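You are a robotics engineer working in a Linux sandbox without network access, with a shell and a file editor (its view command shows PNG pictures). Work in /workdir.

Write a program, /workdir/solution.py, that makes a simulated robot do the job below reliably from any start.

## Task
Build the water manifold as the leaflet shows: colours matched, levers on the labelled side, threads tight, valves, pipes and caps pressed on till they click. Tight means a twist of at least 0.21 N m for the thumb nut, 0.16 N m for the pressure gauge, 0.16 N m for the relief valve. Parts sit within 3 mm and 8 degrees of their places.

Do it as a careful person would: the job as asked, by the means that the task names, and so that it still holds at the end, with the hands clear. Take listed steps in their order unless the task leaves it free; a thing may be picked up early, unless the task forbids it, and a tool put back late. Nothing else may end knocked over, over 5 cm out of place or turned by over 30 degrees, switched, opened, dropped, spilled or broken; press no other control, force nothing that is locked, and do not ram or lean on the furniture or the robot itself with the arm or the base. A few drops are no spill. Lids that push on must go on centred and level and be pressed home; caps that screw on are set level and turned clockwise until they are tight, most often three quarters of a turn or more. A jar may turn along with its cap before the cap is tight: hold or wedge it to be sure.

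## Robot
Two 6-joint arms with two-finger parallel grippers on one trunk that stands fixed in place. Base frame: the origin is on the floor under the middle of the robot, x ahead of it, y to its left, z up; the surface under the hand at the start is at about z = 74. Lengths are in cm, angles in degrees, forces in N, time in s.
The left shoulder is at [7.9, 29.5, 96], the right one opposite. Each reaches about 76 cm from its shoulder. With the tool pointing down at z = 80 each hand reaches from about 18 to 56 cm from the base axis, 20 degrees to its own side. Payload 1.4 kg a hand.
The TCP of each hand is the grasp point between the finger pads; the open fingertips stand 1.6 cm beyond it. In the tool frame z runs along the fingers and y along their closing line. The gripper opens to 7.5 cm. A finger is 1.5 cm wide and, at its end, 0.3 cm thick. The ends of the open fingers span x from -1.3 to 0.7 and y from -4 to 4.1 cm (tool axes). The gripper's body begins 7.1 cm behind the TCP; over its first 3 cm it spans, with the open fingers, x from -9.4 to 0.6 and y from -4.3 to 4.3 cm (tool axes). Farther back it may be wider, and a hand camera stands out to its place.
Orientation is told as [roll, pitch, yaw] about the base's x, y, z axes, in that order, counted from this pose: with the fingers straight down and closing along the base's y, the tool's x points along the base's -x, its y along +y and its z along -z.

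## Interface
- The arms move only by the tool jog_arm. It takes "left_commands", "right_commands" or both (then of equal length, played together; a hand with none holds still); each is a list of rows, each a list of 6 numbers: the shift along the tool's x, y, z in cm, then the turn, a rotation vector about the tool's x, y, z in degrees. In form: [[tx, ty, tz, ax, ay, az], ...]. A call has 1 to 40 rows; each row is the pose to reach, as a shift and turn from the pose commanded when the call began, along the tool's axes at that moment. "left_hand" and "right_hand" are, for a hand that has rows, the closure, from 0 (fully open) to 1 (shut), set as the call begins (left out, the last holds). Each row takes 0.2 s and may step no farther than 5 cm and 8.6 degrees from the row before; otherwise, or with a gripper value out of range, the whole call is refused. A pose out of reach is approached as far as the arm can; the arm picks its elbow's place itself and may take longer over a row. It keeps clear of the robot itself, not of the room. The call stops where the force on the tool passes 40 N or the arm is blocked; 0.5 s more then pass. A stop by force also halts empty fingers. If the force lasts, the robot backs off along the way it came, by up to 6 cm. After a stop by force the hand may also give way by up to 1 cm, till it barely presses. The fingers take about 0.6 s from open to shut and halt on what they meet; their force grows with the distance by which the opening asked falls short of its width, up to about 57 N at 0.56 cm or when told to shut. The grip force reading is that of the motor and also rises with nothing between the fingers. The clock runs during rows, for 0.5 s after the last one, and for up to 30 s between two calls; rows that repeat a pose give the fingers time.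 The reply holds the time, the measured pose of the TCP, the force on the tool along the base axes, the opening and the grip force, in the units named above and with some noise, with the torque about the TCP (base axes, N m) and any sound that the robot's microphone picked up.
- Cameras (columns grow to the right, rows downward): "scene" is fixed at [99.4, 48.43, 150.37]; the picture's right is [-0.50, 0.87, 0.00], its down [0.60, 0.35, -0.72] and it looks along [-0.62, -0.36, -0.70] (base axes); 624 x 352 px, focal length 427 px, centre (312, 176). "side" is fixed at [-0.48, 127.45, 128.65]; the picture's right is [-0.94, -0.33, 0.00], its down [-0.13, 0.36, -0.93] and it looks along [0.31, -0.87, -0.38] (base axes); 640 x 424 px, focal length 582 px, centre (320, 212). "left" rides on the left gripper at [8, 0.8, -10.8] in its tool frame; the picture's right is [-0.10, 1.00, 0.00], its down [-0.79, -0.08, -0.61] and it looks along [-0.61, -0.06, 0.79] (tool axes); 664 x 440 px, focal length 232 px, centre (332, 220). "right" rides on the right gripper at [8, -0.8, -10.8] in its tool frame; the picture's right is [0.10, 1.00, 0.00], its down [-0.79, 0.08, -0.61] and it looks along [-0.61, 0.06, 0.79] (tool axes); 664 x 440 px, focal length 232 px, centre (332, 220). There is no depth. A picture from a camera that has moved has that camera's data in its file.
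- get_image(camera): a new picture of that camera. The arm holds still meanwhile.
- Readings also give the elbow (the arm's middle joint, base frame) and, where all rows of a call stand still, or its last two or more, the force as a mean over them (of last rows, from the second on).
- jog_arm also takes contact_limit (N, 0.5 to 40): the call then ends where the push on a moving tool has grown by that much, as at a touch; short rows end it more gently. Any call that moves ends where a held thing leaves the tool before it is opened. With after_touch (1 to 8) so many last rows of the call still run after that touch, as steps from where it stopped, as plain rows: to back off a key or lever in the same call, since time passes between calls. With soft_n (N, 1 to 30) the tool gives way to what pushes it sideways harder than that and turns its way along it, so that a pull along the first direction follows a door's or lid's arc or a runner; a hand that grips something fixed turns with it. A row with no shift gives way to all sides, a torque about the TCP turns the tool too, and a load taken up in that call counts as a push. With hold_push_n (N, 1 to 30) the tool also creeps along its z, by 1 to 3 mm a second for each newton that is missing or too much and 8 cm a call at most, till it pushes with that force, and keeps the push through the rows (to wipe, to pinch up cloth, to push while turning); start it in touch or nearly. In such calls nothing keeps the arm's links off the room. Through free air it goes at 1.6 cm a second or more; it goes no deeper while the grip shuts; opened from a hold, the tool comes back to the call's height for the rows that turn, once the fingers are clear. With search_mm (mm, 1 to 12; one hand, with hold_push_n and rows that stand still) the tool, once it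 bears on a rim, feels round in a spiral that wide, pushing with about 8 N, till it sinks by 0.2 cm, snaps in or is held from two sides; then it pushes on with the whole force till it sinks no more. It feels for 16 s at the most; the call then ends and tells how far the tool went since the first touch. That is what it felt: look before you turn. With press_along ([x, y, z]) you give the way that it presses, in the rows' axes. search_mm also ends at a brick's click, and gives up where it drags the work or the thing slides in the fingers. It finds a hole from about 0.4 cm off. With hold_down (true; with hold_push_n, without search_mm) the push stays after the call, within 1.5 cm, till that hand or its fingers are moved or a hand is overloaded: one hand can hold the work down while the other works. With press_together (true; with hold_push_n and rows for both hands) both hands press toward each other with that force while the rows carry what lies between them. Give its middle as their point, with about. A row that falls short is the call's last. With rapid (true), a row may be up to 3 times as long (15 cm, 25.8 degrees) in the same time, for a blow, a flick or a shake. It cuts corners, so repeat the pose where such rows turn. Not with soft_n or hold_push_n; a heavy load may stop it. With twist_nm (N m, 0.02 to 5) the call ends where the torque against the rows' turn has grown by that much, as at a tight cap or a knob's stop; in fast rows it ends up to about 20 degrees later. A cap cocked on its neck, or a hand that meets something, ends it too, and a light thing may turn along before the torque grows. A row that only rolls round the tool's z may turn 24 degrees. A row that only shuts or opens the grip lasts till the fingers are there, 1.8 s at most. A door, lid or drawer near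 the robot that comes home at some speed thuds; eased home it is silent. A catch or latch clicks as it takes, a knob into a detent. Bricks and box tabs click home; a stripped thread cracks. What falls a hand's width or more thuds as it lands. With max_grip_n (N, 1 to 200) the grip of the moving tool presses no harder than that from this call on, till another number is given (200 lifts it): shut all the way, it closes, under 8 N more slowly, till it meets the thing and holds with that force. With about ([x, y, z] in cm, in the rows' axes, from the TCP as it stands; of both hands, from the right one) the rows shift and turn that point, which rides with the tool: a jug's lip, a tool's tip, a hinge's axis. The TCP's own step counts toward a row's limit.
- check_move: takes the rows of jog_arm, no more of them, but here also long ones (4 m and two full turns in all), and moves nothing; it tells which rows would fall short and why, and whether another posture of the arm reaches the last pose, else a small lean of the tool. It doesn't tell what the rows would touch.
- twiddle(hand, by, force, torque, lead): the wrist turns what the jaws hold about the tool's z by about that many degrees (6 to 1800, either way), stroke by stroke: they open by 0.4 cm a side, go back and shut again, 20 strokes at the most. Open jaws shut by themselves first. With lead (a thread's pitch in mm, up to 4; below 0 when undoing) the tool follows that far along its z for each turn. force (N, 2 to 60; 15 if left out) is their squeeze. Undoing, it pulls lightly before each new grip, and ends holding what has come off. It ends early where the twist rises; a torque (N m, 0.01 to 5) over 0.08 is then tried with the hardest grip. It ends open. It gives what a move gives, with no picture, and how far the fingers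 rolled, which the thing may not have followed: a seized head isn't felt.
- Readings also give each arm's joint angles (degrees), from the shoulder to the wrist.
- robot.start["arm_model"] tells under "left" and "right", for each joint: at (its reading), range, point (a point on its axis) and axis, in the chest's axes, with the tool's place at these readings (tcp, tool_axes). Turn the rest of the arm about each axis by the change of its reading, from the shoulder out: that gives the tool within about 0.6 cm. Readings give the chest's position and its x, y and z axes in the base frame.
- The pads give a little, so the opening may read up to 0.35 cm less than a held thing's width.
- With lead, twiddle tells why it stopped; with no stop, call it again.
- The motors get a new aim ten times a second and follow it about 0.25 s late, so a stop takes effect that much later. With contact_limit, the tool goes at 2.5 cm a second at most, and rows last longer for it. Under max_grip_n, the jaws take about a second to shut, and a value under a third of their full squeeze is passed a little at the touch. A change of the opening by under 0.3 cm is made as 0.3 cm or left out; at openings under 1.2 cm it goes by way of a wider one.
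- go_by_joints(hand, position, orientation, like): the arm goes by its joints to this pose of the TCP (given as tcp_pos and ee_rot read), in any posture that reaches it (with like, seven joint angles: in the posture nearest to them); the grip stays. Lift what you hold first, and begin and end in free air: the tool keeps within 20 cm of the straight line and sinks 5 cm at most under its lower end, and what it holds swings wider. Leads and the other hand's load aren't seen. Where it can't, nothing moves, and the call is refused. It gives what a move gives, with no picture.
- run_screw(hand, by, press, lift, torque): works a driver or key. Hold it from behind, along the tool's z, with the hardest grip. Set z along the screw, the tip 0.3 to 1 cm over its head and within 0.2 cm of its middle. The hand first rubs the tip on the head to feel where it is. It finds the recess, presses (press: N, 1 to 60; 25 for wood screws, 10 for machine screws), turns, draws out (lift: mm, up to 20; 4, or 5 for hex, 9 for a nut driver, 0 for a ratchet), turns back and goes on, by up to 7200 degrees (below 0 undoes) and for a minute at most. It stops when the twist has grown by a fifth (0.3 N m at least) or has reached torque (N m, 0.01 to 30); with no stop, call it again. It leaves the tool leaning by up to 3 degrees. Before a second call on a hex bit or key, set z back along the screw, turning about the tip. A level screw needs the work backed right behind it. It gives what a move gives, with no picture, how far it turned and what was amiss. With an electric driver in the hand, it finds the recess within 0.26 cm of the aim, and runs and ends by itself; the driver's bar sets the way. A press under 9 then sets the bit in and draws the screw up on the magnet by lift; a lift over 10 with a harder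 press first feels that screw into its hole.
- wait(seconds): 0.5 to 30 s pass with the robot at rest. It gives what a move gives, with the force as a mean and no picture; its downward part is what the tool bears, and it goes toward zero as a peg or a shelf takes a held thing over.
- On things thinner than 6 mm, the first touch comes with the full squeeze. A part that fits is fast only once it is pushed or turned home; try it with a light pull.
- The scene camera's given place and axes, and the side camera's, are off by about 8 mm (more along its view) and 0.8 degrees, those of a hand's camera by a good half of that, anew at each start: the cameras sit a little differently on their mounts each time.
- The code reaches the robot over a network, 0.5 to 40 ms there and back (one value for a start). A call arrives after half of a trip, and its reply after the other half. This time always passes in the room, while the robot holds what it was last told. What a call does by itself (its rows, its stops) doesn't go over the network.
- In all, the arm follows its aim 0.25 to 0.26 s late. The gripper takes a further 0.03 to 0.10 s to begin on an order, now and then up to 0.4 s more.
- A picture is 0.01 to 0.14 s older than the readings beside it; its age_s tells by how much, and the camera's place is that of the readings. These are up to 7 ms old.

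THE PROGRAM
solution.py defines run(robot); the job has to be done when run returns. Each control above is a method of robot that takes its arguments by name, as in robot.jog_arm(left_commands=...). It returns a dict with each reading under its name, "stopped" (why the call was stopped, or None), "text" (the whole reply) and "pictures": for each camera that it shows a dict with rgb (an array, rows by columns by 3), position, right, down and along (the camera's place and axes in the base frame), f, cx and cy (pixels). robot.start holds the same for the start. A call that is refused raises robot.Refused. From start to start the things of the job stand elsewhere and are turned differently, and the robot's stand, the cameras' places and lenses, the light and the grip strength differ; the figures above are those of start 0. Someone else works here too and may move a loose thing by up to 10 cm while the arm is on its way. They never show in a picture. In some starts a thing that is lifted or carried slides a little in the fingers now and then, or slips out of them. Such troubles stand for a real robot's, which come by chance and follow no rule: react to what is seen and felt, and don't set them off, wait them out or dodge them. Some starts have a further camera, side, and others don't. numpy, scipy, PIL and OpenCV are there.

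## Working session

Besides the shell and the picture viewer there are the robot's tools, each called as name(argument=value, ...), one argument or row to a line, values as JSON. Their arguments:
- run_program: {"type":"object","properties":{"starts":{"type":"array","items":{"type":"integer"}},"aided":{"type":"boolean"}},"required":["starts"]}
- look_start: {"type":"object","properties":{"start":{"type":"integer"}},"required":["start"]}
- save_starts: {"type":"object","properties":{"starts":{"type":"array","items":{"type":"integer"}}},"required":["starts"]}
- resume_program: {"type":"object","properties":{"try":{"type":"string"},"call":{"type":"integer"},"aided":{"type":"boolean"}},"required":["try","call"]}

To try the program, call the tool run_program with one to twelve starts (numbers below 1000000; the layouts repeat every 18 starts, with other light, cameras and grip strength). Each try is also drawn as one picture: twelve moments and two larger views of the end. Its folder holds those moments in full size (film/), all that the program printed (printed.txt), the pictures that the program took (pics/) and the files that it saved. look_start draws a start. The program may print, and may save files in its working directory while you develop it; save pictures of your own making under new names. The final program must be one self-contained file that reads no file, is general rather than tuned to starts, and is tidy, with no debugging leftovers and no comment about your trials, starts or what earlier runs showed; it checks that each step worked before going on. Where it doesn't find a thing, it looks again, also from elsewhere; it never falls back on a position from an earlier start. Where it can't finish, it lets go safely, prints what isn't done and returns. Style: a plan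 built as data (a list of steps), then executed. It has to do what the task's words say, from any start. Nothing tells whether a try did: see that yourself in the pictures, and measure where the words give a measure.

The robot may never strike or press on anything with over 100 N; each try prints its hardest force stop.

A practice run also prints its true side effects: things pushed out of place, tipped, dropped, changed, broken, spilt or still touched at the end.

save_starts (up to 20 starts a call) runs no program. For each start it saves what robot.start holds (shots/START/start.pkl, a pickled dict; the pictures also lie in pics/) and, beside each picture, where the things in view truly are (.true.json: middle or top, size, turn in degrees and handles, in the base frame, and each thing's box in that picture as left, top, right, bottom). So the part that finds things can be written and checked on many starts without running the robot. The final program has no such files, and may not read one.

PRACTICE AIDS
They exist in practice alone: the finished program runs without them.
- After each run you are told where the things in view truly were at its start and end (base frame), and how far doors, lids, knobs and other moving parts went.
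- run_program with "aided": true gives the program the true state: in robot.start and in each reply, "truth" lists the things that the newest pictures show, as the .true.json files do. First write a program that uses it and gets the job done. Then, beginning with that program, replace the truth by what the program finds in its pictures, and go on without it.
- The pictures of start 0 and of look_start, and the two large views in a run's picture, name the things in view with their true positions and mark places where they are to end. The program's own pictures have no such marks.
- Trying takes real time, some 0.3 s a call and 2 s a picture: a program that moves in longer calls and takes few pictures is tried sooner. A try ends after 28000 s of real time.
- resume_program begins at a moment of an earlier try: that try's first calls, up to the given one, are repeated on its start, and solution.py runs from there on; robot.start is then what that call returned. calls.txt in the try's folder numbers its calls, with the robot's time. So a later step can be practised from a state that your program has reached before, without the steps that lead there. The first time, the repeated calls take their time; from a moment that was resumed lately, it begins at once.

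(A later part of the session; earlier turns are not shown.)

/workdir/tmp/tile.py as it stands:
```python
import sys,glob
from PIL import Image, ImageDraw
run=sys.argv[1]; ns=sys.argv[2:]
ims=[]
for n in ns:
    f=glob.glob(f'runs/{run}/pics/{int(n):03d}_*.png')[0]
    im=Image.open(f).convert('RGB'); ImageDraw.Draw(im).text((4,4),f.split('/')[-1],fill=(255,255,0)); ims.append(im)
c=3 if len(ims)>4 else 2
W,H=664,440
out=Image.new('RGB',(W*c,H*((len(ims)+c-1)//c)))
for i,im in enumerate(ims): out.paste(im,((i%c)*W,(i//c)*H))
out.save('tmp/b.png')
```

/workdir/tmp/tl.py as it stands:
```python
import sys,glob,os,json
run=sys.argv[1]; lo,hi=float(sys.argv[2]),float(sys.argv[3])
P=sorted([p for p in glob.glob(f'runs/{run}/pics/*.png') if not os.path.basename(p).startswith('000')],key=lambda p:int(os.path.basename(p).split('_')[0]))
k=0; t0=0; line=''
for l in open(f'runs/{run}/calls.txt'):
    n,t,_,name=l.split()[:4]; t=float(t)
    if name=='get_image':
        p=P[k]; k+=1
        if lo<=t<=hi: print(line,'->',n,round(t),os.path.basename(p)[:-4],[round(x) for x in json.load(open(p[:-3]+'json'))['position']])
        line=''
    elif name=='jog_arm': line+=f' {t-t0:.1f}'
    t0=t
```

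```bash
cd /workdir; ./py mk.py | tail -2; cp final.py solution.py; cp final.py tmp/final049.py; rm -rf tmp/src_049; cp -r src tmp/src_049; python3 -m py_compile solution.py; for r in 045_start171 046* 047_start171 048_start169 048_start164 044_start160 044_start161 044_start162 044_start170 044_start171; do for d in runs/$r; do [ -d $d ] && echo $d $(ls $d/pics | wc -l) pics $(stat -c %y $d/solution.py | cut -c12-19) $(ls -tr $d/pics/*.png | head -1 | xargs stat -c %y | cut -c12-19) $(ls -t $d/pics/*.png | head -1 | xargs stat -c %y | cut -c12-19) $(stat -c %y $d/film.png | cut -c12-19); done; done; ls -d runs/04[5-9]*; uptime; ps aux --sort=-%cpu | head -4 | cut -c1-150
```

```text
undefined set()
2884 lines; long: []
runs/045_start171 6 pics 20:48:04 00:00:00 00:00:00 00:00:00
runs/047_start171 202 pics 21:20:21 00:00:00 00:00:00 00:00:00
runs/048_start169 168 pics 21:52:41 00:00:00 00:00:00 00:00:00
runs/048_start164 234 pics 21:52:41 00:00:00 00:00:00 00:00:00
runs/044_start160 474 pics 18:36:45 00:00:00 00:00:00 00:00:00
runs/044_start161 500 pics 18:37:33 00:00:00 00:00:00 00:00:00
runs/044_start162 442 pics 18:37:37 00:00:00 00:00:00 00:00:00
runs/044_start170 412 pics 18:37:35 00:00:00 00:00:00 00:00:00
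runs/044_start171 296 pics 18:36:02 00:00:00 00:00:00 00:00:00
runs/045_start171
runs/047_start171
runs/048_start164
runs/048_start169
 22:33:53 up 19:56,  0 users,  load average: 0.00, 0.00, 0.00
USER       PID %CPU %MEM    VSZ   RSS TTY      STAT START   TIME COMMAND
agent    10800  0.9  0.0   5616  2864 ?        S    22:33   0:00 bash /dev/fd/3
root         1  0.8  0.3  67776 14708 ?        S<Ll 02:37  10:30 /process_api --firecracker-init --addr 0.0.0.0:2024 --max-ws-buffer-size 32768 --bloc
```

run_program(
  starts=[172,173,174,175,176,177,178,179,180,181,182,183],
)

```text
start 172: the program ran to its end; ended at 2709 s after 1945 calls; force stops 0; side effects: none; picture: runs/049_start172/film.png
truly, at the start (base frame, cm): mounting plate middle [35.5, -6.0, 76.7], turned -90.0 degrees; manifold bar middle [21.1, -6.6, 76.1], turned -89.0 degrees; spacer sleeve middle [22.2, 36.6, 75.5], turned -179.0 degrees; spacer sleeve middle [26.4, 28.5, 75.5], turned -12.0 degrees; thumb nut middle [31.9, 43.1, 74.8], turned -75.0 degrees; thumb nut middle [21.0, 42.6, 74.8], turned 87.0 degrees; blue lever valve middle [46.8, 23.7, 75.0], turned -7.0 degrees; blue pipe middle [38.5, -35.7, 77.8], turned -90.0 degrees; test cap middle [31.0, -30.1, 75.5], turned -90.0 degrees; red lever valve middle [41.6, 34.4, 75.4], turned -12.0 degrees; red pipe middle [37.0, -55.5, 74.9], turned -52.0 degrees; test cap middle [19.2, -29.2, 75.5], turned 30.0 degrees; white lever valve middle [37.5, 18.1, 76.9], turned -90.0 degrees; white pipe middle [38.5, -30.1, 77.8], turned -90.0 degrees; test cap middle [20.2, -44.6, 75.5], turned -11.0 degrees; green lever valve middle [33.6, 30.6, 75.4], turned 97.0 degrees
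truly, at the end (base frame, cm): mounting plate middle [35.5, -6.0, 76.7], turned -90.0 degrees; manifold bar middle [34.3, -6.0, 79.2], turned -90.0 degrees; spacer sleeve middle [35.5, -21.2, 76.0], turned 27.0 degrees; spacer sleeve middle [35.5, 9.2, 76.0], turned 1.0 degrees; thumb nut middle [35.5, 9.2, 78.3], turned 168.0 degrees; thumb nut middle [35.5, -21.2, 78.3], turned 167.0 degrees; blue lever valve middle [35.0, 0.8, 82.4], turned -90.0 degrees; blue pipe middle [35.5, 0.8, 86.9], turned -48.0 degrees; test cap middle [35.5, 0.8, 90.1], turned -78.0 degrees; red lever valve middle [34.9, -3.7, 82.4], turned -90.0 degrees; red pipe middle [35.5, -3.7, 86.9], turned 162.0 degrees; test cap middle [35.5, -3.7, 90.1], turned 119.0 degrees; white lever valve middle [34.9, -8.2, 82.4], turned -90.0 degrees; white pipe middle [35.5, -8.3, 86.9], turned -46.0 degrees; test cap middle [35.4, -8.3, 90.1], turned 63.0 degrees; green lever valve middle [34.9, -12.7, 82.4], turned -91.0 degrees
thumb nut at the far end: the left arm was stopped: a row fell short
valve 2: the fingers do not get down to the red lever valve
valve 2: the fingers do not get down to the red lever valve
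valve 2: the red lever valve had to be pushed into the open first
The manifold is built.

start 173: the program ran to its end; ended at 2257 s after 1507 calls; force stops 0; side effects: none; picture: runs/049_start173/film.png
truly, at the start (base frame, cm): mounting plate middle [50.5, 4.0, 76.7], turned -90.0 degrees; manifold bar middle [36.1, 3.4, 76.1], turned -91.0 degrees; spacer sleeve middle [36.3, 46.8, 75.5], turned 93.0 degrees; spacer sleeve middle [31.6, 52.1, 75.1], turned -19.0 degrees; thumb nut middle [34.3, 36.7, 75.2], turned -156.0 degrees; thumb nut middle [40.0, 53.2, 74.8], turned 59.0 degrees; blue lever valve middle [48.5, 45.7, 75.4], turned -112.0 degrees; blue pipe middle [61.5, -34.2, 74.9], turned 13.0 degrees; test cap middle [46.0, -20.1, 75.5], turned -90.0 degrees; red lever valve middle [62.0, 31.5, 75.0], turned -19.0 degrees; red pipe middle [40.0, -39.1, 75.3], turned -85.0 degrees; test cap middle [34.4, -28.9, 75.5], turned -4.0 degrees; white lever valve middle [52.5, 28.1, 76.9], turned -90.0 degrees; white pipe middle [53.5, -20.1, 77.8], turned -90.0 degrees; test cap middle [56.0, -36.0, 75.5], turned 128.0 degrees; green lever valve middle [56.7, 41.5, 75.5], turned -9.0 degrees
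truly, at the end (base frame, cm): mounting plate middle [50.6, 4.0, 76.7], turned -90.0 degrees; manifold bar middle [49.3, 4.1, 79.2], turned -90.0 degrees; spacer sleeve middle [50.6, 19.2, 76.0], turned -10.0 degrees; spacer sleeve middle [50.7, -11.2, 76.0], turned -134.0 degrees; thumb nut middle [50.5, 19.2, 78.3], turned -97.0 degrees; thumb nut middle [50.7, -11.2, 78.3], turned 22.0 degrees; blue lever valve middle [50.7, 49.2, 75.4], turned -117.0 degrees; blue pipe middle [61.5, -34.2, 74.9], turned 13.0 degrees; test cap middle [46.0, -20.1, 75.5], turned -90.0 degrees; red lever valve middle [49.9, 6.3, 82.4], turned -88.0 degrees; red pipe middle [40.0, -39.1, 75.3], turned -85.0 degrees; test cap middle [34.4, -28.9, 75.5], turned -4.0 degrees; white lever valve middle [50.0, 1.8, 82.4], turned -90.0 degrees; white pipe middle [53.5, -20.1, 77.8], turned -90.0 degrees; test cap middle [56.0, -36.0, 75.5], turned 128.0 degrees; green lever valve middle [50.0, -2.6, 82.4], turned -89.0 degrees
valve 1: the fingers do not get down to the blue lever valve
valve 1: the fingers do not get down to the blue lever valve
valve 1: the blue lever valve had to be pushed into the open first
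valve 1: the blue lever valve had to be pushed into the open first
valve 4: the fingers did not shut on the green lever valve as they should
valve 4: the fingers did not shut on the green lever valve as they should
valve 4: the green lever valve had to be pushed into the open first
valve 4: need at least one array to concatenate
valve 1: no hand can get at the blue lever valve
valve 1: the blue lever valve had to be pushed into the open first
valve 1: the blue lever valve had to be pushed into the open first
valve 1: no hand can get at the blue lever valve
valve 1: no hand can get at the blue lever valve
valve 1: no hand can get at the blue lever valve
valve 1: the blue lever valve had to be pushed into the open first
valve 1: no hand can get at the blue lever valve
Giving up: a step failed again and again
Not done: valve 1, lever check at valve 1, lever check at valve 2, lever check at valve 3, lever check at valve 4, pipe 1, pipe 2, pipe 3, pipe 4, cap 1, cap 2, cap 3, cap 4, last lever check at valve 1, last lever check at valve 2, last lever check at valve 3, last lever check at valve 4

start 174: the program ran to its end; ended at 2275 s after 1660 calls; force stops 0; side effects: none; picture: runs/049_start174/film.png
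truly, at the start (base frame, cm): mounting plate middle [40.5, 9.0, 76.7], turned -90.0 degrees; manifold bar middle [26.0, 8.9, 76.1], turned -91.0 degrees; spacer sleeve middle [26.9, 44.3, 75.5], turned -164.0 degrees; spacer sleeve middle [32.9, 42.0, 75.5], turned 178.0 degrees; thumb nut middle [24.7, 34.0, 75.2], turned 126.0 degrees; thumb nut middle [34.0, 35.5, 75.2], turned -90.0 degrees; blue lever valve middle [42.5, 38.7, 76.9], turned -90.0 degrees; blue pipe middle [43.5, -20.7, 77.8], turned -90.0 degrees; test cap middle [36.0, -15.1, 75.5], turned -90.0 degrees; red lever valve middle [42.6, 41.9, 75.6], turned 90.0 degrees; red pipe middle [42.5, -34.3, 75.3], turned 98.0 degrees; test cap middle [34.3, -30.7, 75.5], turned -101.0 degrees; white lever valve middle [42.5, 33.1, 76.9], turned -90.0 degrees; white pipe middle [43.5, -15.1, 77.8], turned -90.0 degrees; test cap middle [36.0, -26.3, 75.5], turned -90.0 degrees; green lever valve middle [52.1, 37.4, 75.0], turned -9.0 degrees
truly, at the end (base frame, cm): mounting plate middle [40.7, 9.0, 76.7], turned -89.0 degrees; manifold bar middle [39.5, 9.0, 79.2], turned -90.0 degrees; spacer sleeve middle [40.8, -6.2, 76.0], turned 74.0 degrees; spacer sleeve middle [40.6, 24.2, 76.0], turned 162.0 degrees; thumb nut middle [40.9, -6.2, 78.3], turned -23.0 degrees; thumb nut middle [40.5, 24.2, 78.3], turned -71.0 degrees; blue lever valve middle [40.1, 15.7, 82.4], turned -89.0 degrees; blue pipe middle [40.7, 15.7, 86.9], turned -26.0 degrees; test cap middle [40.7, 15.7, 90.1], turned -61.0 degrees; red lever valve middle [40.1, 11.2, 82.4], turned -89.0 degrees; red pipe middle [40.7, 11.2, 86.9], turned 93.0 degrees; test cap middle [40.7, 6.7, 90.1], turned -28.0 degrees; white lever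 valve middle [40.2, 6.7, 82.4], turned -90.0 degrees; white pipe middle [40.7, 6.7, 86.9], turned -142.0 degrees; test cap middle [40.7, 11.2, 90.1], turned -1.0 degrees; green lever valve middle [40.2, 2.2, 82.4], turned -88.0 degrees
pipe 2: the red pipe slipped out of the right hand
The manifold is built.

start 175: the program ran to its end; ended at 2568 s after 1862 calls; force stops 0; side effects: none; picture: runs/049_start175/film.png
truly, at the start (base frame, cm): mounting plate middle [45.5, -1.0, 76.7], turned -90.0 degrees; manifold bar middle [28.4, -1.8, 76.1], turned -83.0 degrees; spacer sleeve middle [41.1, 37.4, 75.5], turned -134.0 degrees; spacer sleeve middle [33.5, 33.3, 75.5], turned -91.0 degrees; thumb nut middle [38.9, 47.7, 74.8], turned -107.0 degrees; thumb nut middle [39.0, 25.5, 75.2], turned -90.0 degrees; blue lever valve middle [56.3, 41.6, 75.0], turned -3.0 degrees; blue pipe middle [48.5, -30.7, 77.8], turned -90.0 degrees; test cap middle [41.0, -25.1, 75.5], turned -90.0 degrees; red lever valve middle [45.7, 35.0, 75.5], turned -1.0 degrees; red pipe middle [50.9, -47.4, 74.9], turned -87.0 degrees; test cap middle [31.9, -25.8, 75.5], turned 7.0 degrees; white lever valve middle [47.5, 23.1, 76.9], turned -90.0 degrees; white pipe middle [48.5, -25.1, 77.8], turned -90.0 degrees; test cap middle [41.0, -36.3, 75.5], turned -90.0 degrees; green lever valve middle [56.7, 31.1, 75.0], turned -3.0 degrees
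truly, at the end (base frame, cm): mounting plate middle [45.5, -1.0, 76.7], turned -91.0 degrees; manifold bar middle [44.3, -1.1, 79.2], turned -91.0 degrees; spacer sleeve middle [45.4, -16.2, 76.0], turned 163.0 degrees; spacer sleeve middle [45.7, 14.2, 76.0], turned -125.0 degrees; thumb nut middle [45.3, -16.2, 78.3], turned 53.0 degrees; thumb nut middle [45.7, 14.2, 78.3], turned 40.0 degrees; blue lever valve middle [45.0, 5.6, 82.4], turned -91.0 degrees; blue pipe middle [45.6, 5.6, 86.9], turned -51.0 degrees; test cap middle [45.6, 5.6, 90.1], turned -79.0 degrees; red lever valve middle [45.0, 1.1, 82.4], turned -89.0 degrees; red pipe middle [45.5, 1.1, 86.9], turned 151.0 degrees; test cap middle [45.5, 1.2, 90.1], turned -10.0 degrees; white lever valve middle [44.9, -3.4, 82.4], turned -91.0 degrees; white pipe middle [45.5, -3.4, 86.9], turned -63.0 degrees; test cap middle [45.4, -3.4, 90.1], turned -48.0 degrees; green lever valve middle [44.9, -7.9, 82.4], turned -92.0 degrees
valve 2: the red lever valve is not where it was
pipe 3: the white pipe does not find its way in
The manifold is built.

start 176: the program ran to its end; ended at 2505 s after 1878 calls; force stops 0; side effects: none; picture: runs/049_start176/film.png
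truly, at the start (base frame, cm): mounting plate middle [45.5, 4.0, 76.7], turned -90.0 degrees; manifold bar middle [32.0, 4.0, 76.1], turned -90.0 degrees; spacer sleeve middle [28.9, 35.6, 75.5], turned -137.0 degrees; spacer sleeve middle [29.3, 47.1, 75.5], turned 168.0 degrees; thumb nut middle [35.9, 40.1, 75.2], turned 53.0 degrees; thumb nut middle [37.3, 52.5, 74.8], turned 111.0 degrees; blue lever valve middle [49.3, 47.2, 76.9], turned -173.0 degrees; blue pipe middle [48.5, -25.7, 77.8], turned -90.0 degrees; test cap middle [41.0, -20.1, 75.5], turned -90.0 degrees; red lever valve middle [43.8, 46.1, 75.6], turned 29.0 degrees; red pipe middle [53.5, -44.6, 74.9], turned -47.0 degrees; test cap middle [28.3, -20.0, 75.5], turned -156.0 degrees; white lever valve middle [47.5, 28.1, 76.9], turned -90.0 degrees; white pipe middle [48.5, -20.1, 77.8], turned -90.0 degrees; test cap middle [34.7, -18.0, 75.5], turned -154.0 degrees; green lever valve middle [51.1, 36.9, 75.4], turned -83.0 degrees
truly, at the end (base frame, cm): mounting plate middle [45.6, 4.0, 76.7], turned -90.0 degrees; manifold bar middle [44.3, 4.1, 79.2], turned -90.0 degrees; spacer sleeve middle [45.5, -11.2, 76.0], turned 141.0 degrees; spacer sleeve middle [45.7, 19.2, 76.0], turned 79.0 degrees; thumb nut middle [45.6, 19.2, 78.3], turned 113.0 degrees; thumb nut middle [45.5, -11.2, 78.3], turned 71.0 degrees; blue lever valve middle [44.9, 10.8, 82.4], turned -89.0 degrees; blue pipe middle [45.5, 10.8, 86.9], turned -30.0 degrees; test cap middle [45.5, 6.3, 90.1], turned -58.0 degrees; red lever valve middle [44.9, 6.3, 82.4], turned -90.0 degrees; red pipe middle [45.5, 6.3, 86.9], turned -106.0 degrees; test cap middle [45.5, 1.8, 90.1], turned -77.0 degrees; white lever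 valve middle [44.9, 1.8, 82.4], turned -89.0 degrees; white pipe middle [45.5, 1.8, 86.9], turned -123.0 degrees; test cap middle [45.5, 10.8, 90.1], turned -32.0 degrees; green lever valve middle [44.9, -2.7, 82.4], turned -89.0 degrees
spacer at the inlet end: the spacer sleeve is not where it was
spacer at the inlet end: the spacer sleeve slipped out of the left hand
The manifold is built.

start 177: the program ran to its end; ended at 2817 s after 2093 calls; force stops 0; side effects: none; picture: runs/049_start177/film.png
truly, at the start (base frame, cm): mounting plate middle [45.5, -1.0, 76.7], turned -90.0 degrees; manifold bar middle [28.4, -1.8, 76.1], turned -82.0 degrees; spacer sleeve middle [28.3, 32.3, 75.5], turned -47.0 degrees; spacer sleeve middle [29.6, 25.1, 75.5], turned 94.0 degrees; thumb nut middle [29.2, 41.5, 75.2], turned 101.0 degrees; thumb nut middle [35.2, 45.5, 74.8], turned 128.0 degrees; blue lever valve middle [44.5, 34.8, 75.4], turned 129.0 degrees; blue pipe middle [55.8, -38.4, 74.9], turned -6.0 degrees; test cap middle [41.0, -25.1, 75.5], turned -90.0 degrees; red lever valve middle [56.8, 39.7, 75.0], turned -18.0 degrees; red pipe middle [36.5, -50.5, 74.9], turned 91.0 degrees; test cap middle [35.1, -30.0, 75.5], turned -7.0 degrees; white lever valve middle [58.8, 32.5, 75.0], turned -94.0 degrees; white pipe middle [48.5, -25.1, 77.8], turned -90.0 degrees; test cap middle [40.4, -40.8, 75.5], turned 92.0 degrees; green lever valve middle [44.4, 42.8, 76.9], turned 160.0 degrees
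truly, at the end (base frame, cm): mounting plate middle [45.5, -1.0, 76.7], turned -90.0 degrees; manifold bar middle [44.4, -1.1, 79.2], turned -90.0 degrees; spacer sleeve middle [45.5, -16.2, 76.0], turned -48.0 degrees; spacer sleeve middle [45.6, 14.2, 76.0], turned 127.0 degrees; thumb nut middle [45.6, 14.2, 78.3], turned 102.0 degrees; thumb nut middle [45.4, -16.2, 78.3], turned -155.0 degrees; blue lever valve middle [45.1, 5.7, 82.4], turned -93.0 degrees; blue pipe middle [45.6, 5.6, 86.9], turned -103.0 degrees; test cap middle [45.6, 5.6, 90.1], turned -48.0 degrees; red lever valve middle [45.0, 1.1, 82.4], turned -88.0 degrees; red pipe middle [45.6, 1.1, 86.9], turned -23.0 degrees; test cap middle [45.6, 1.1, 90.1], turned 68.0 degrees; white lever valve middle [45.0, -3.4, 82.4], turned -90.0 degrees; white pipe middle [45.5, -3.4, 86.9], turned -74.0 degrees; test cap middle [45.5, -3.4, 90.1], turned 137.0 degrees; green lever valve middle [45.0, -7.9, 82.4], turned -92.0 degrees
spacer at the inlet end: the spacer sleeve is not where it was
valve 1: the blue lever valve looks different from near
valve 3: the white lever valve is not where it was
pipe 1: the blue pipe slipped out of the right hand
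The manifold is built.

start 178: the program ran to its end; ended at 2253 s after 1560 calls; force stops 0; side effects: none; picture: runs/049_start178/film.png
truly, at the start (base frame, cm): mounting plate middle [40.5, -1.0, 76.7], turned -90.0 degrees; manifold bar middle [22.9, 0.3, 76.1], turned -98.0 degrees; spacer sleeve middle [36.5, 40.6, 75.5], turned -102.0 degrees; spacer sleeve middle [35.6, 46.9, 75.1], turned -72.0 degrees; thumb nut middle [34.9, 33.6, 75.2], turned -71.0 degrees; thumb nut middle [24.6, 28.9, 75.2], turned 105.0 degrees; blue lever valve middle [45.0, 36.1, 75.6], turned 179.0 degrees; blue pipe middle [43.5, -30.7, 77.8], turned -90.0 degrees; test cap middle [36.0, -25.1, 75.5], turned -90.0 degrees; red lever valve middle [43.5, 42.9, 76.9], turned 160.0 degrees; red pipe middle [30.8, -41.0, 75.3], turned 29.0 degrees; test cap middle [24.7, -24.9, 75.5], turned -115.0 degrees; white lever valve middle [42.5, 23.1, 76.9], turned -90.0 degrees; white pipe middle [43.5, -25.1, 77.8], turned -90.0 degrees; test cap middle [36.0, -36.3, 75.5], turned -90.0 degrees; green lever valve middle [51.1, 35.1, 75.0], turned 168.0 degrees
truly, at the end (base frame, cm): mounting plate middle [40.5, -1.0, 76.7], turned -91.0 degrees; manifold bar middle [39.3, -1.1, 79.2], turned -91.0 degrees; spacer sleeve middle [40.8, 14.1, 76.0], turned -147.0 degrees; spacer sleeve middle [40.2, -16.3, 76.0], turned -176.0 degrees; thumb nut middle [40.7, 14.2, 78.3], turned -7.0 degrees; thumb nut middle [40.2, -16.2, 78.3], turned 165.0 degrees; blue lever valve middle [40.1, 5.6, 82.4], turned -91.0 degrees; blue pipe middle [40.7, 5.6, 86.9], turned -45.0 degrees; test cap middle [40.7, 5.6, 90.1], turned -59.0 degrees; red lever valve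 middle [40.0, 1.1, 82.4], turned -90.0 degrees; red pipe middle [40.6, 1.1, 86.9], turned -44.0 degrees; test cap middle [40.6, 1.1, 90.1], turned -143.0 degrees; white lever valve middle [39.9, -3.4, 82.4], turned -90.0 degrees; white pipe middle [40.5, -3.4, 86.9], turned -72.0 degrees; test cap middle [40.5, -3.4, 90.1], turned -44.0 degrees; green lever valve middle [39.8, -7.8, 82.4], turned -93.0 degrees
The manifold is built.

start 179: the program ran to its end; ended at 2740 s after 2040 calls; force stops 0; side effects: none; picture: runs/049_start179/film.png
truly, at the start (base frame, cm): mounting plate middle [40.5, -1.0, 76.7], turned -90.0 degrees; manifold bar middle [24.7, -1.6, 76.1], turned -93.0 degrees; spacer sleeve middle [21.7, 40.3, 75.5], turned 38.0 degrees; spacer sleeve middle [31.3, 31.6, 75.5], turned 34.0 degrees; thumb nut middle [30.0, 40.5, 75.2], turned 174.0 degrees; thumb nut middle [23.7, 27.6, 75.2], turned -150.0 degrees; blue lever valve middle [45.4, 31.4, 75.4], turned -171.0 degrees; blue pipe middle [43.5, -30.7, 77.8], turned -90.0 degrees; test cap middle [36.0, -25.1, 75.5], turned -90.0 degrees; red lever valve middle [51.5, 38.6, 75.0], turned 3.0 degrees; red pipe middle [27.8, -49.1, 74.9], turned -117.0 degrees; test cap middle [29.1, -33.2, 75.5], turned 26.0 degrees; white lever valve middle [54.9, 26.2, 75.0], turned -8.0 degrees; white pipe middle [43.5, -25.1, 77.8], turned -90.0 degrees; test cap middle [36.0, -36.3, 75.5], turned -90.0 degrees; green lever valve middle [38.6, 34.6, 75.4], turned -117.0 degrees
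truly, at the end (base frame, cm): mounting plate middle [40.6, -1.0, 76.7], turned -90.0 degrees; manifold bar middle [39.3, -1.1, 79.2], turned -90.0 degrees; spacer sleeve middle [40.6, -16.2, 76.0], turned 68.0 degrees; spacer sleeve middle [40.7, 14.2, 76.0], turned 6.0 degrees; thumb nut middle [40.5, -16.2, 78.3], turned 72.0 degrees; thumb nut middle [40.6, 14.2, 78.3], turned -27.0 degrees; blue lever valve middle [39.9, 5.6, 82.4], turned -90.0 degrees; blue pipe middle [40.5, 5.6, 86.9], turned -45.0 degrees; test cap middle [40.5, 5.6, 90.1], turned -58.0 degrees; red lever valve middle [39.9, 1.1, 82.4], turned -89.0 degrees; red pipe middle [40.5, 1.1, 86.9], turned 45.0 degrees; test cap middle [40.5, 1.1, 90.1], turned 120.0 degrees; white lever valve middle [39.9, -3.4, 82.4], turned -91.0 degrees; white pipe middle [40.5, -3.4, 86.9], turned -60.0 degrees; test cap middle [40.5, -3.4, 90.1], turned -43.0 degrees; green lever valve middle [39.9, -7.9, 82.4], turned -91.0 degrees
valve 1: the fingers did not shut on the blue lever valve as they should
valve 1: the fingers did not shut on the blue lever valve as they should
valve 1: the blue lever valve had to be pushed into the open first
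cap 4: the fingers do not get down to the test cap
The manifold is built.

start 180: the program ran to its end; ended at 2337 s after 2014 calls; force stops 0; side effects: none; picture: runs/049_start180/film.png
truly, at the start (base frame, cm): mounting plate middle [45.5, 4.0, 76.7], turned -90.0 degrees; manifold bar middle [28.7, 3.0, 76.1], turned -82.0 degrees; spacer sleeve middle [34.3, 53.0, 75.1], turned -124.0 degrees; spacer sleeve middle [39.8, 52.7, 75.1], turned 149.0 degrees; thumb nut middle [31.5, 46.4, 75.2], turned -84.0 degrees; thumb nut middle [29.4, 37.6, 75.2], turned 178.0 degrees; blue lever valve middle [56.5, 39.4, 75.0], turned -8.0 degrees; blue pipe middle [48.5, -25.7, 77.8], turned -90.0 degrees; test cap middle [41.0, -20.1, 75.5], turned -90.0 degrees; red lever valve middle [42.7, 43.4, 75.4], turned 85.0 degrees; red pipe middle [45.1, -47.8, 74.9], turned -139.0 degrees; test cap middle [41.0, -25.7, 75.5], turned -90.0 degrees; white lever valve middle [47.5, 28.1, 76.9], turned -90.0 degrees; white pipe middle [48.5, -20.1, 77.8], turned -90.0 degrees; test cap middle [41.0, -31.3, 75.5], turned -90.0 degrees; green lever valve middle [44.7, 38.4, 75.4], turned -9.0 degrees
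truly, at the end (base frame, cm): mounting plate middle [45.6, 4.0, 76.7], turned -90.0 degrees; manifold bar middle [46.7, 4.1, 79.2], turned 90.0 degrees; spacer sleeve middle [45.7, -11.2, 76.0], turned 150.0 degrees; spacer sleeve middle [45.5, 19.2, 76.0], turned 92.0 degrees; thumb nut middle [45.6, -11.2, 78.3], turned 143.0 degrees; thumb nut middle [45.5, 19.2, 78.3], turned -108.0 degrees; blue lever valve middle [56.5, 39.4, 75.0], turned -8.0 degrees; blue pipe middle [48.5, -25.7, 77.8], turned -90.0 degrees; test cap middle [41.0, -20.1, 75.5], turned -90.0 degrees; red lever valve middle [42.7, 43.4, 75.4], turned 85.0 degrees; red pipe middle [45.1, -47.8, 74.9], turned -139.0 degrees; test cap middle [41.0, -25.7, 75.5], turned -90.0 degrees; white lever valve middle [47.5, 28.1, 76.9], turned -90.0 degrees; white pipe middle [48.5, -20.1, 77.8], turned -90.0 degrees; test cap middle [41.0, -31.3, 75.5], turned -90.0 degrees; green lever valve middle [44.7, 38.4, 75.4], turned -9.0 degrees
pressure gauge: the pressure gauge does not find its way in
pressure gauge: the pressure gauge does not find its way in
pressure gauge: the pressure gauge does not find its way in
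pressure gauge: the pressure gauge does not find its way in
pressure gauge: the pressure gauge does not find its way in
pressure gauge: the pressure gauge does not find its way in
pressure gauge: the pressure gauge does not find its way in
pressure gauge: the pressure gauge does not find its way in
pressure gauge: the pressure gauge does not find its way in
pressure gauge: the pressure gauge does not find its way in
pressure gauge: the pressure gauge does not find its way in
pressure gauge: the pressure gauge does not find its way in
Giving up: a step failed again and again
Not done: pressure gauge, relief valve, valve 1, valve 2, valve 3, valve 4, lever check at valve 1, lever check at valve 2, lever check at valve 3, lever check at valve 4, pipe 1, pipe 2, pipe 3, pipe 4, cap 1, cap 2, cap 3, cap 4, last lever check at valve 1, last lever check at valve 2, last lever check at valve 3, last lever check at valve 4

start 181: the program ran to its end; ended at 2472 s after 1858 calls; force stops 0; side effects: none; picture: runs/049_start181/film.png
truly, at the start (base frame, cm): mounting plate middle [35.5, -1.0, 76.7], turned -90.0 degrees; manifold bar middle [19.0, -1.6, 76.1], turned -90.0 degrees; spacer sleeve middle [18.2, 46.2, 75.1], turned 6.0 degrees; spacer sleeve middle [19.4, 41.5, 75.5], turned 74.0 degrees; thumb nut middle [31.3, 40.3, 75.2], turned 115.0 degrees; thumb nut middle [27.3, 32.7, 75.2], turned -155.0 degrees; blue lever valve middle [37.5, 28.7, 76.9], turned -90.0 degrees; blue pipe middle [38.5, -30.7, 77.8], turned -90.0 degrees; test cap middle [31.0, -25.1, 75.5], turned -90.0 degrees; red lever valve middle [36.1, 35.5, 75.4], turned -89.0 degrees; red pipe middle [35.5, -49.4, 74.9], turned -87.0 degrees; test cap middle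 [26.4, -40.9, 75.5], turned 89.0 degrees; white lever valve middle [37.5, 23.1, 76.9], turned -90.0 degrees; white pipe middle [38.5, -25.1, 77.8], turned -90.0 degrees; test cap middle [31.0, -36.3, 75.5], turned -90.0 degrees; green lever valve middle [49.3, 37.7, 75.0], turned 16.0 degrees
truly, at the end (base frame, cm): mounting plate middle [35.6, -1.0, 76.7], turned -89.0 degrees; manifold bar middle [34.4, -1.1, 79.2], turned -90.0 degrees; spacer sleeve middle [35.8, -16.3, 76.0], turned 88.0 degrees; spacer sleeve middle [35.5, 14.1, 76.0], turned 19.0 degrees; thumb nut middle [35.9, -16.2, 78.3], turned 28.0 degrees; thumb nut middle [35.4, 14.2, 78.3], turned 64.0 degrees; blue lever valve middle [35.0, 5.6, 82.4], turned -90.0 degrees; blue pipe middle [35.6, 5.6, 86.9], turned -60.0 degrees; test cap middle [35.6, 5.6, 90.1], turned -85.0 degrees; red lever valve middle [35.1, 1.1, 82.4], turned -88.0 degrees; red pipe middle [35.6, 1.1, 86.9], turned -101.0 degrees; test cap middle [35.7, -3.4, 90.1], turned -159.0 degrees; white lever valve middle [35.1, -3.4, 82.4], turned -89.0 degrees; white pipe middle [35.7, -3.4, 86.9], turned -53.0 degrees; test cap middle [35.6, 1.1, 90.1], turned -7.0 degrees; green lever valve middle [35.1, -7.9, 82.4], turned -90.0 degrees
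relief valve: the relief valve does not find its way in
The manifold is built.

start 182: the program ran to its end; ended at 2493 s after 1784 calls; force stops 0; side effects: none; picture: runs/049_start182/film.png
truly, at the start (base frame, cm): mounting plate middle [45.5, 9.0, 76.7], turned -90.0 degrees; manifold bar middle [28.1, 7.8, 76.1], turned -96.0 degrees; spacer sleeve middle [30.0, 39.3, 75.5], turned -118.0 degrees; spacer sleeve middle [36.3, 43.0, 75.5], turned -61.0 degrees; thumb nut middle [39.5, 55.4, 74.8], turned -109.0 degrees; thumb nut middle [39.0, 35.5, 75.2], turned -90.0 degrees; blue lever valve middle [43.3, 49.5, 75.4], turned 137.0 degrees; blue pipe middle [48.5, -20.7, 77.8], turned -90.0 degrees; test cap middle [41.0, -15.1, 75.5], turned -90.0 degrees; red lever valve middle [51.2, 45.1, 75.4], turned -177.0 degrees; red pipe middle [35.5, -34.2, 75.3], turned -87.0 degrees; test cap middle [35.4, -29.9, 75.5], turned -6.0 degrees; white lever valve middle [59.6, 39.4, 75.0], turned -125.0 degrees; white pipe middle [48.5, -15.1, 77.8], turned -90.0 degrees; test cap middle [43.9, -29.6, 75.5], turned 58.0 degrees; green lever valve middle [43.0, 43.2, 75.4], turned -80.0 degrees
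truly, at the end (base frame, cm): mounting plate middle [45.6, 9.0, 76.7], turned -89.0 degrees; manifold bar middle [44.3, 9.1, 79.2], turned -89.0 degrees; spacer sleeve middle [45.9, -6.3, 76.0], turned 140.0 degrees; spacer sleeve middle [45.5, 24.2, 76.0], turned -87.0 degrees; thumb nut middle [45.8, -6.2, 78.3], turned 86.0 degrees; thumb nut middle [45.4, 24.2, 78.3], turned -14.0 degrees; blue lever valve middle [44.9, 15.8, 82.4], turned -89.0 degrees; blue pipe middle [45.4, 15.8, 86.9], turned -14.0 degrees; test cap middle [45.4, 15.8, 90.1], turned -83.0 degrees; red lever valve middle [44.9, 11.3, 82.4], turned -88.0 degrees; red pipe middle [45.5, 11.3, 86.9], turned 153.0 degrees; test cap middle [45.6, 6.8, 90.1], turned 71.0 degrees; white lever valve middle [45.0, 6.8, 82.4], turned -89.0 degrees; white pipe middle [45.6, 6.8, 86.9], turned -39.0 degrees; test cap middle [45.5, 11.3, 90.1], turned 138.0 degrees; green lever valve middle [45.1, 2.3, 82.4], turned -88.0 degrees
pressure gauge: the fingers do not get down to the pressure gauge
The manifold is built.

start 183: the program ran to its end; ended at 2614 s after 1922 calls; force stops 1, the hardest at 40 N; side effects: none; picture: runs/049_start183/film.png
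truly, at the start (base frame, cm): mounting plate middle [35.5, -6.0, 76.7], turned -90.0 degrees; manifold bar middle [19.6, -5.0, 76.1], turned -90.0 degrees; spacer sleeve middle [24.5, 43.0, 75.1], turned -113.0 degrees; spacer sleeve middle [26.1, 25.8, 75.5], turned 10.0 degrees; thumb nut middle [28.0, 34.1, 75.2], turned -22.0 degrees; thumb nut middle [29.0, 20.5, 75.2], turned -90.0 degrees; blue lever valve middle [46.8, 27.7, 75.0], turned 95.0 degrees; blue pipe middle [38.5, -35.7, 77.8], turned -90.0 degrees; test cap middle [26.7, -44.8, 75.5], turned -115.0 degrees; red lever valve middle [37.5, 34.9, 76.9], turned -90.0 degrees; red pipe middle [22.8, -54.2, 74.9], turned -87.0 degrees; test cap middle [31.0, -35.7, 75.5], turned -90.0 degrees; white lever valve middle [37.5, 18.1, 76.9], turned -90.0 degrees; white pipe middle [38.5, -30.1, 77.8], turned -90.0 degrees; test cap middle [31.6, -45.1, 75.5], turned 19.0 degrees; green lever valve middle [39.0, 30.3, 76.9], turned -71.0 degrees
truly, at the end (base frame, cm): mounting plate middle [35.3, -6.0, 76.7], turned -89.0 degrees; manifold bar middle [34.2, -6.0, 79.2], turned -89.0 degrees; spacer sleeve middle [35.6, -21.2, 76.0], turned 99.0 degrees; spacer sleeve middle [35.1, 9.2, 76.0], turned 13.0 degrees; thumb nut middle [35.5, -21.2, 78.3], turned 161.0 degrees; thumb nut middle [35.0, 9.2, 78.3], turned -99.0 degrees; blue lever valve middle [34.7, 0.8, 82.4], turned -88.0 degrees; blue pipe middle [35.3, 0.8, 86.9], turned 18.0 degrees; test cap middle [35.4, -8.2, 90.1], turned -22.0 degrees; red lever valve middle [34.8, -3.7, 82.4], turned -88.0 degrees; red pipe middle [35.3, -3.7, 86.9], turned -134.0 degrees; test cap middle [35.3, 0.8, 90.1], turned -12.0 degrees; white lever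 valve middle [34.8, -8.2, 82.4], turned -89.0 degrees; white pipe middle [35.4, -8.2, 86.9], turned -28.0 degrees; test cap middle [35.3, -3.7, 90.1], turned 96.0 degrees; green lever valve middle [34.9, -12.7, 82.4], turned -89.0 degrees
spacer at the inlet end: the spacer sleeve is not where it was
valve 1: the right arm was stopped: stopped in row 5 (right hand): the held thing left the tool; the commanded pose is now the measured one
valve 1: the blue lever valve looks different from near
valve 4: the green lever valve is not home yet
pipe 1: the blue pipe does not find its way in
The manifold is built.
```

```bash
cd /workdir; cmp solution.py runs/049_start183/solution.py && echo same; cat tmp/end2.py; ./py tmp/end2.py 049; cp tmp/b.png tmp/ends049.png; ./py tmp/tl.py 049_start180 0 420 | cut -c1-140 | tail -32
```

```text
same
"""tiles the scene's last frame and the last hand picture of each run of a batch"""
import sys,glob,os,cv2,numpy as np
tiles=[]
for run in sorted(glob.glob(f'/workdir/runs/{sys.argv[1]}_start*')):
    if len(sys.argv)>2 and run.split('start')[-1] not in sys.argv[2:]: continue
    P=sorted(glob.glob(run+'/pics/*.png'),key=lambda p:int(os.path.basename(p).split('_')[0]))
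    im=cv2.imread(P[-2])[40:360,12:652].copy(); cv2.putText(im,run[-12:],(5,20),0,.7,(0,255,255),2); tiles.append(im)
while len(tiles)%3: tiles.append(tiles[0]*0)
cv2.imwrite('/workdir/tmp/b.png',np.vstack([np.hstack(tiles[i:i+3]) for i in range(0,len(tiles),3)]))
 2.9 -> 111 174 134_right [50, -45, 97]
 4.5 -> 114 179 138_right [33, -7, 95]
 4.1 -> 117 184 141_right [24, -33, 97]
 4.2 -> 120 189 145_right [56, -32, 96]
 4.9 -> 123 195 148_right [42, -41, 95]
 18.5 3.4 -> 127 218 153_left [32, 48, 91]
 1.1 0.7 -> 131 221 157_left [32, 49, 88]
 1.4 0.7 0.7 0.7 0.7 0.7 0.8 1.4 1.6 0.9 -> 143 232 170_left [31, 48, 90]
 4.6 -> 146 237 174_left [37, 24, 94]
 1.0 0.8 -> 150 240 178_left [37, 24, 93]
 0.8 0.7 0.7 0.8 0.7 0.9 0.9 1.0 0.9 0.9 0.9 0.7 0.7 0.9 1.1 1.4 -> 168 255 197_left [38, 24, 90]
 5.1 -> 171 261 200_left [25, 45, 86]
 1.1 -> 174 263 204_left [25, 45, 84]
 1.4 1.3 1.5 1.0 -> 180 270 210_left [24, 44, 85]
 8.1 -> 183 279 214_left [36, -3, 90]
 1.1 0.7 -> 187 282 218_left [36, -2, 88]
 0.8 0.7 0.7 0.7 0.7 0.7 0.7 0.7 0.7 1.0 0.9 0.9 0.9 0.9 0.9 0.7 0.7 0.9 1.2 1.5 -> 209 299 241_left [36, -3, 85]
 7.1 -> 212 308 244_left [36, 3, 95]
 1.2 0.7 -> 216 310 249_left [37, 4, 92]
 1.5 0.7 1.3 1.5 1.0 -> 223 317 256_left [36, 4, 93]
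 8.5 -> 226 327 260_left [28, 4, 92]
 1.2 0.8 0.7 0.7 0.7 0.7 0.7 0.7 0.7 0.9 1.2 1.3 1.4 -> 241 340 275_left [24, 4, 90]
 1.3 0.7 -> 245 343 279_left [24, 4, 89]
 1.5 0.7 0.7 0.7 0.8 0.7 0.7 0.7 0.7 1.3 1.5 1.2 -> 259 355 294_left [23, 4, 89]
 4.4 -> 262 360 297_left [35, 4, 95]
 1.5 0.7 -> 266 364 302_left [34, 4, 93]
 1.3 0.7 0.7 0.7 0.7 0.7 0.7 0.9 1.2 0.7 0.7 0.7 0.9 1.1 1.3 -> 283 378 319_left [34, 4, 92]
 9.1 -> 286 388 323_left [24, 37, 93]
 1.3 -> 289 390 326_left [25, 37, 91]
 1.2 0.7 0.7 0.7 0.7 1.4 1.5 1.0 -> 299 399 336_left [24, 37, 93]
 5.5 -> 302 405 339_left [46, 14, 96]
 1.1 -> 305 408 343_left [47, 14, 95]
```

```bash
cd /workdir && cmp solution.py tmp/final049.py && echo same && wc solution.py && ls -la tmp/ends049.png && ./py tmp/tile.py 049_start180 244 249 260 275 297 319; ls -la tmp/b.png
```

```text
same
  2883  18073 146949 solution.py
-rw-r--r-- 1 agent agent 3767042 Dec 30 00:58 tmp/ends049.png
-rw-r--r-- 1 agent agent 2080824 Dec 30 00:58 tmp/b.png
```

View /workdir/tmp/ends049.png

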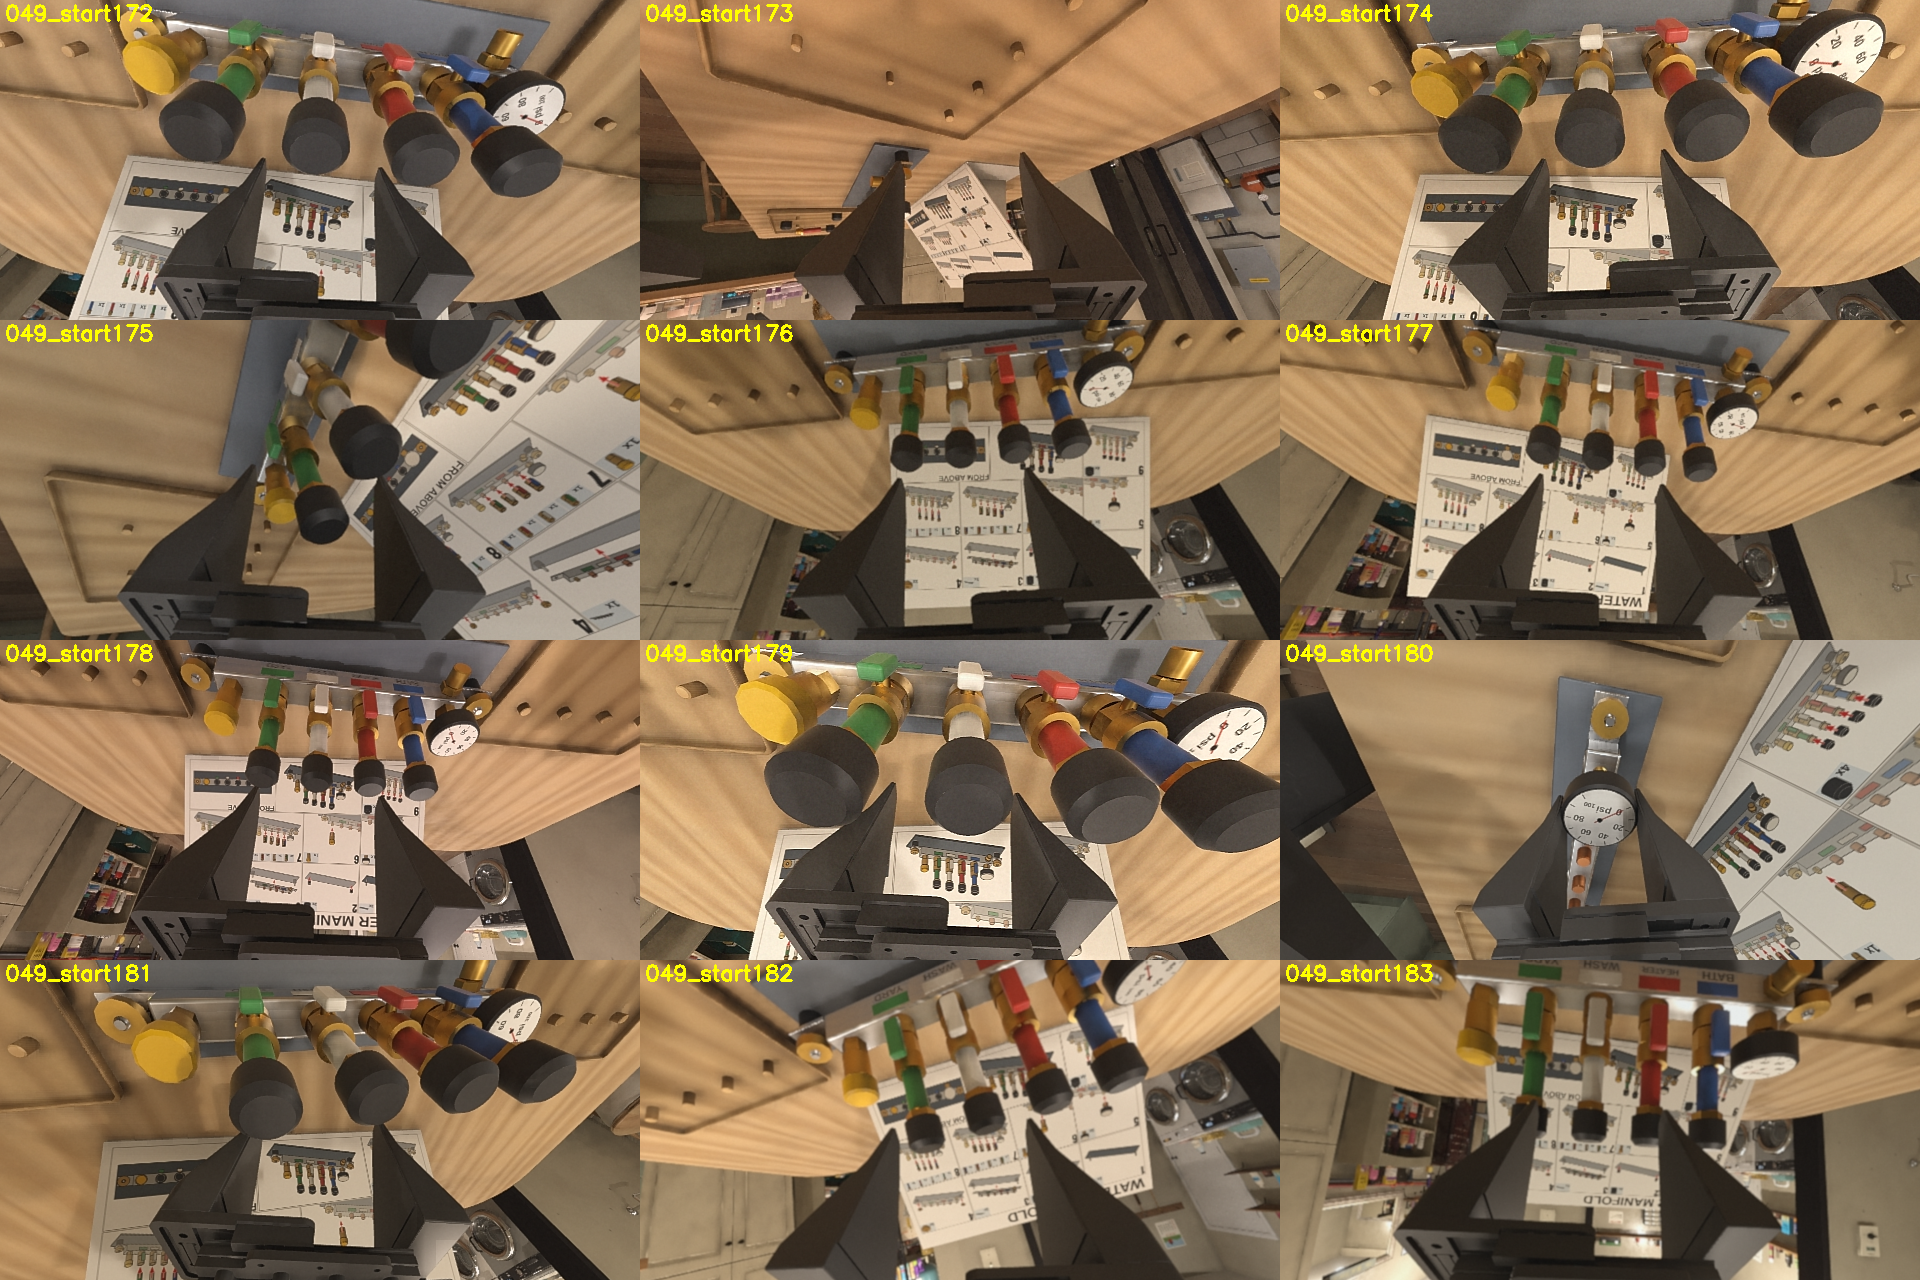

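```bash
cd /workdir && ls runs/049_start175 runs/049_start175/film | head -40; ls runs | grep 049; tail -15 runs/049_start175/printed.txt
```

```text
runs/049_start175:
calls.txt
film
film.png
pics
printed.txt
solution.py

runs/049_start175/film:
00_0s.png
01_55s.png
02_136s.png
03_223s.png
04_350s.png
05_661s.png
06_820s.png
07_1124s.png
08_1387s.png
09_1705s.png
10_2327s.png
11_2568s.png
049_start172
049_start173
049_start174
049_start175
049_start176
049_start177
049_start178
049_start179
049_start180
049_start181
049_start182
049_start183
valve 2: the red lever valve is not where it was
pipe 3: the white pipe does not find its way in
The manifold is built.
```

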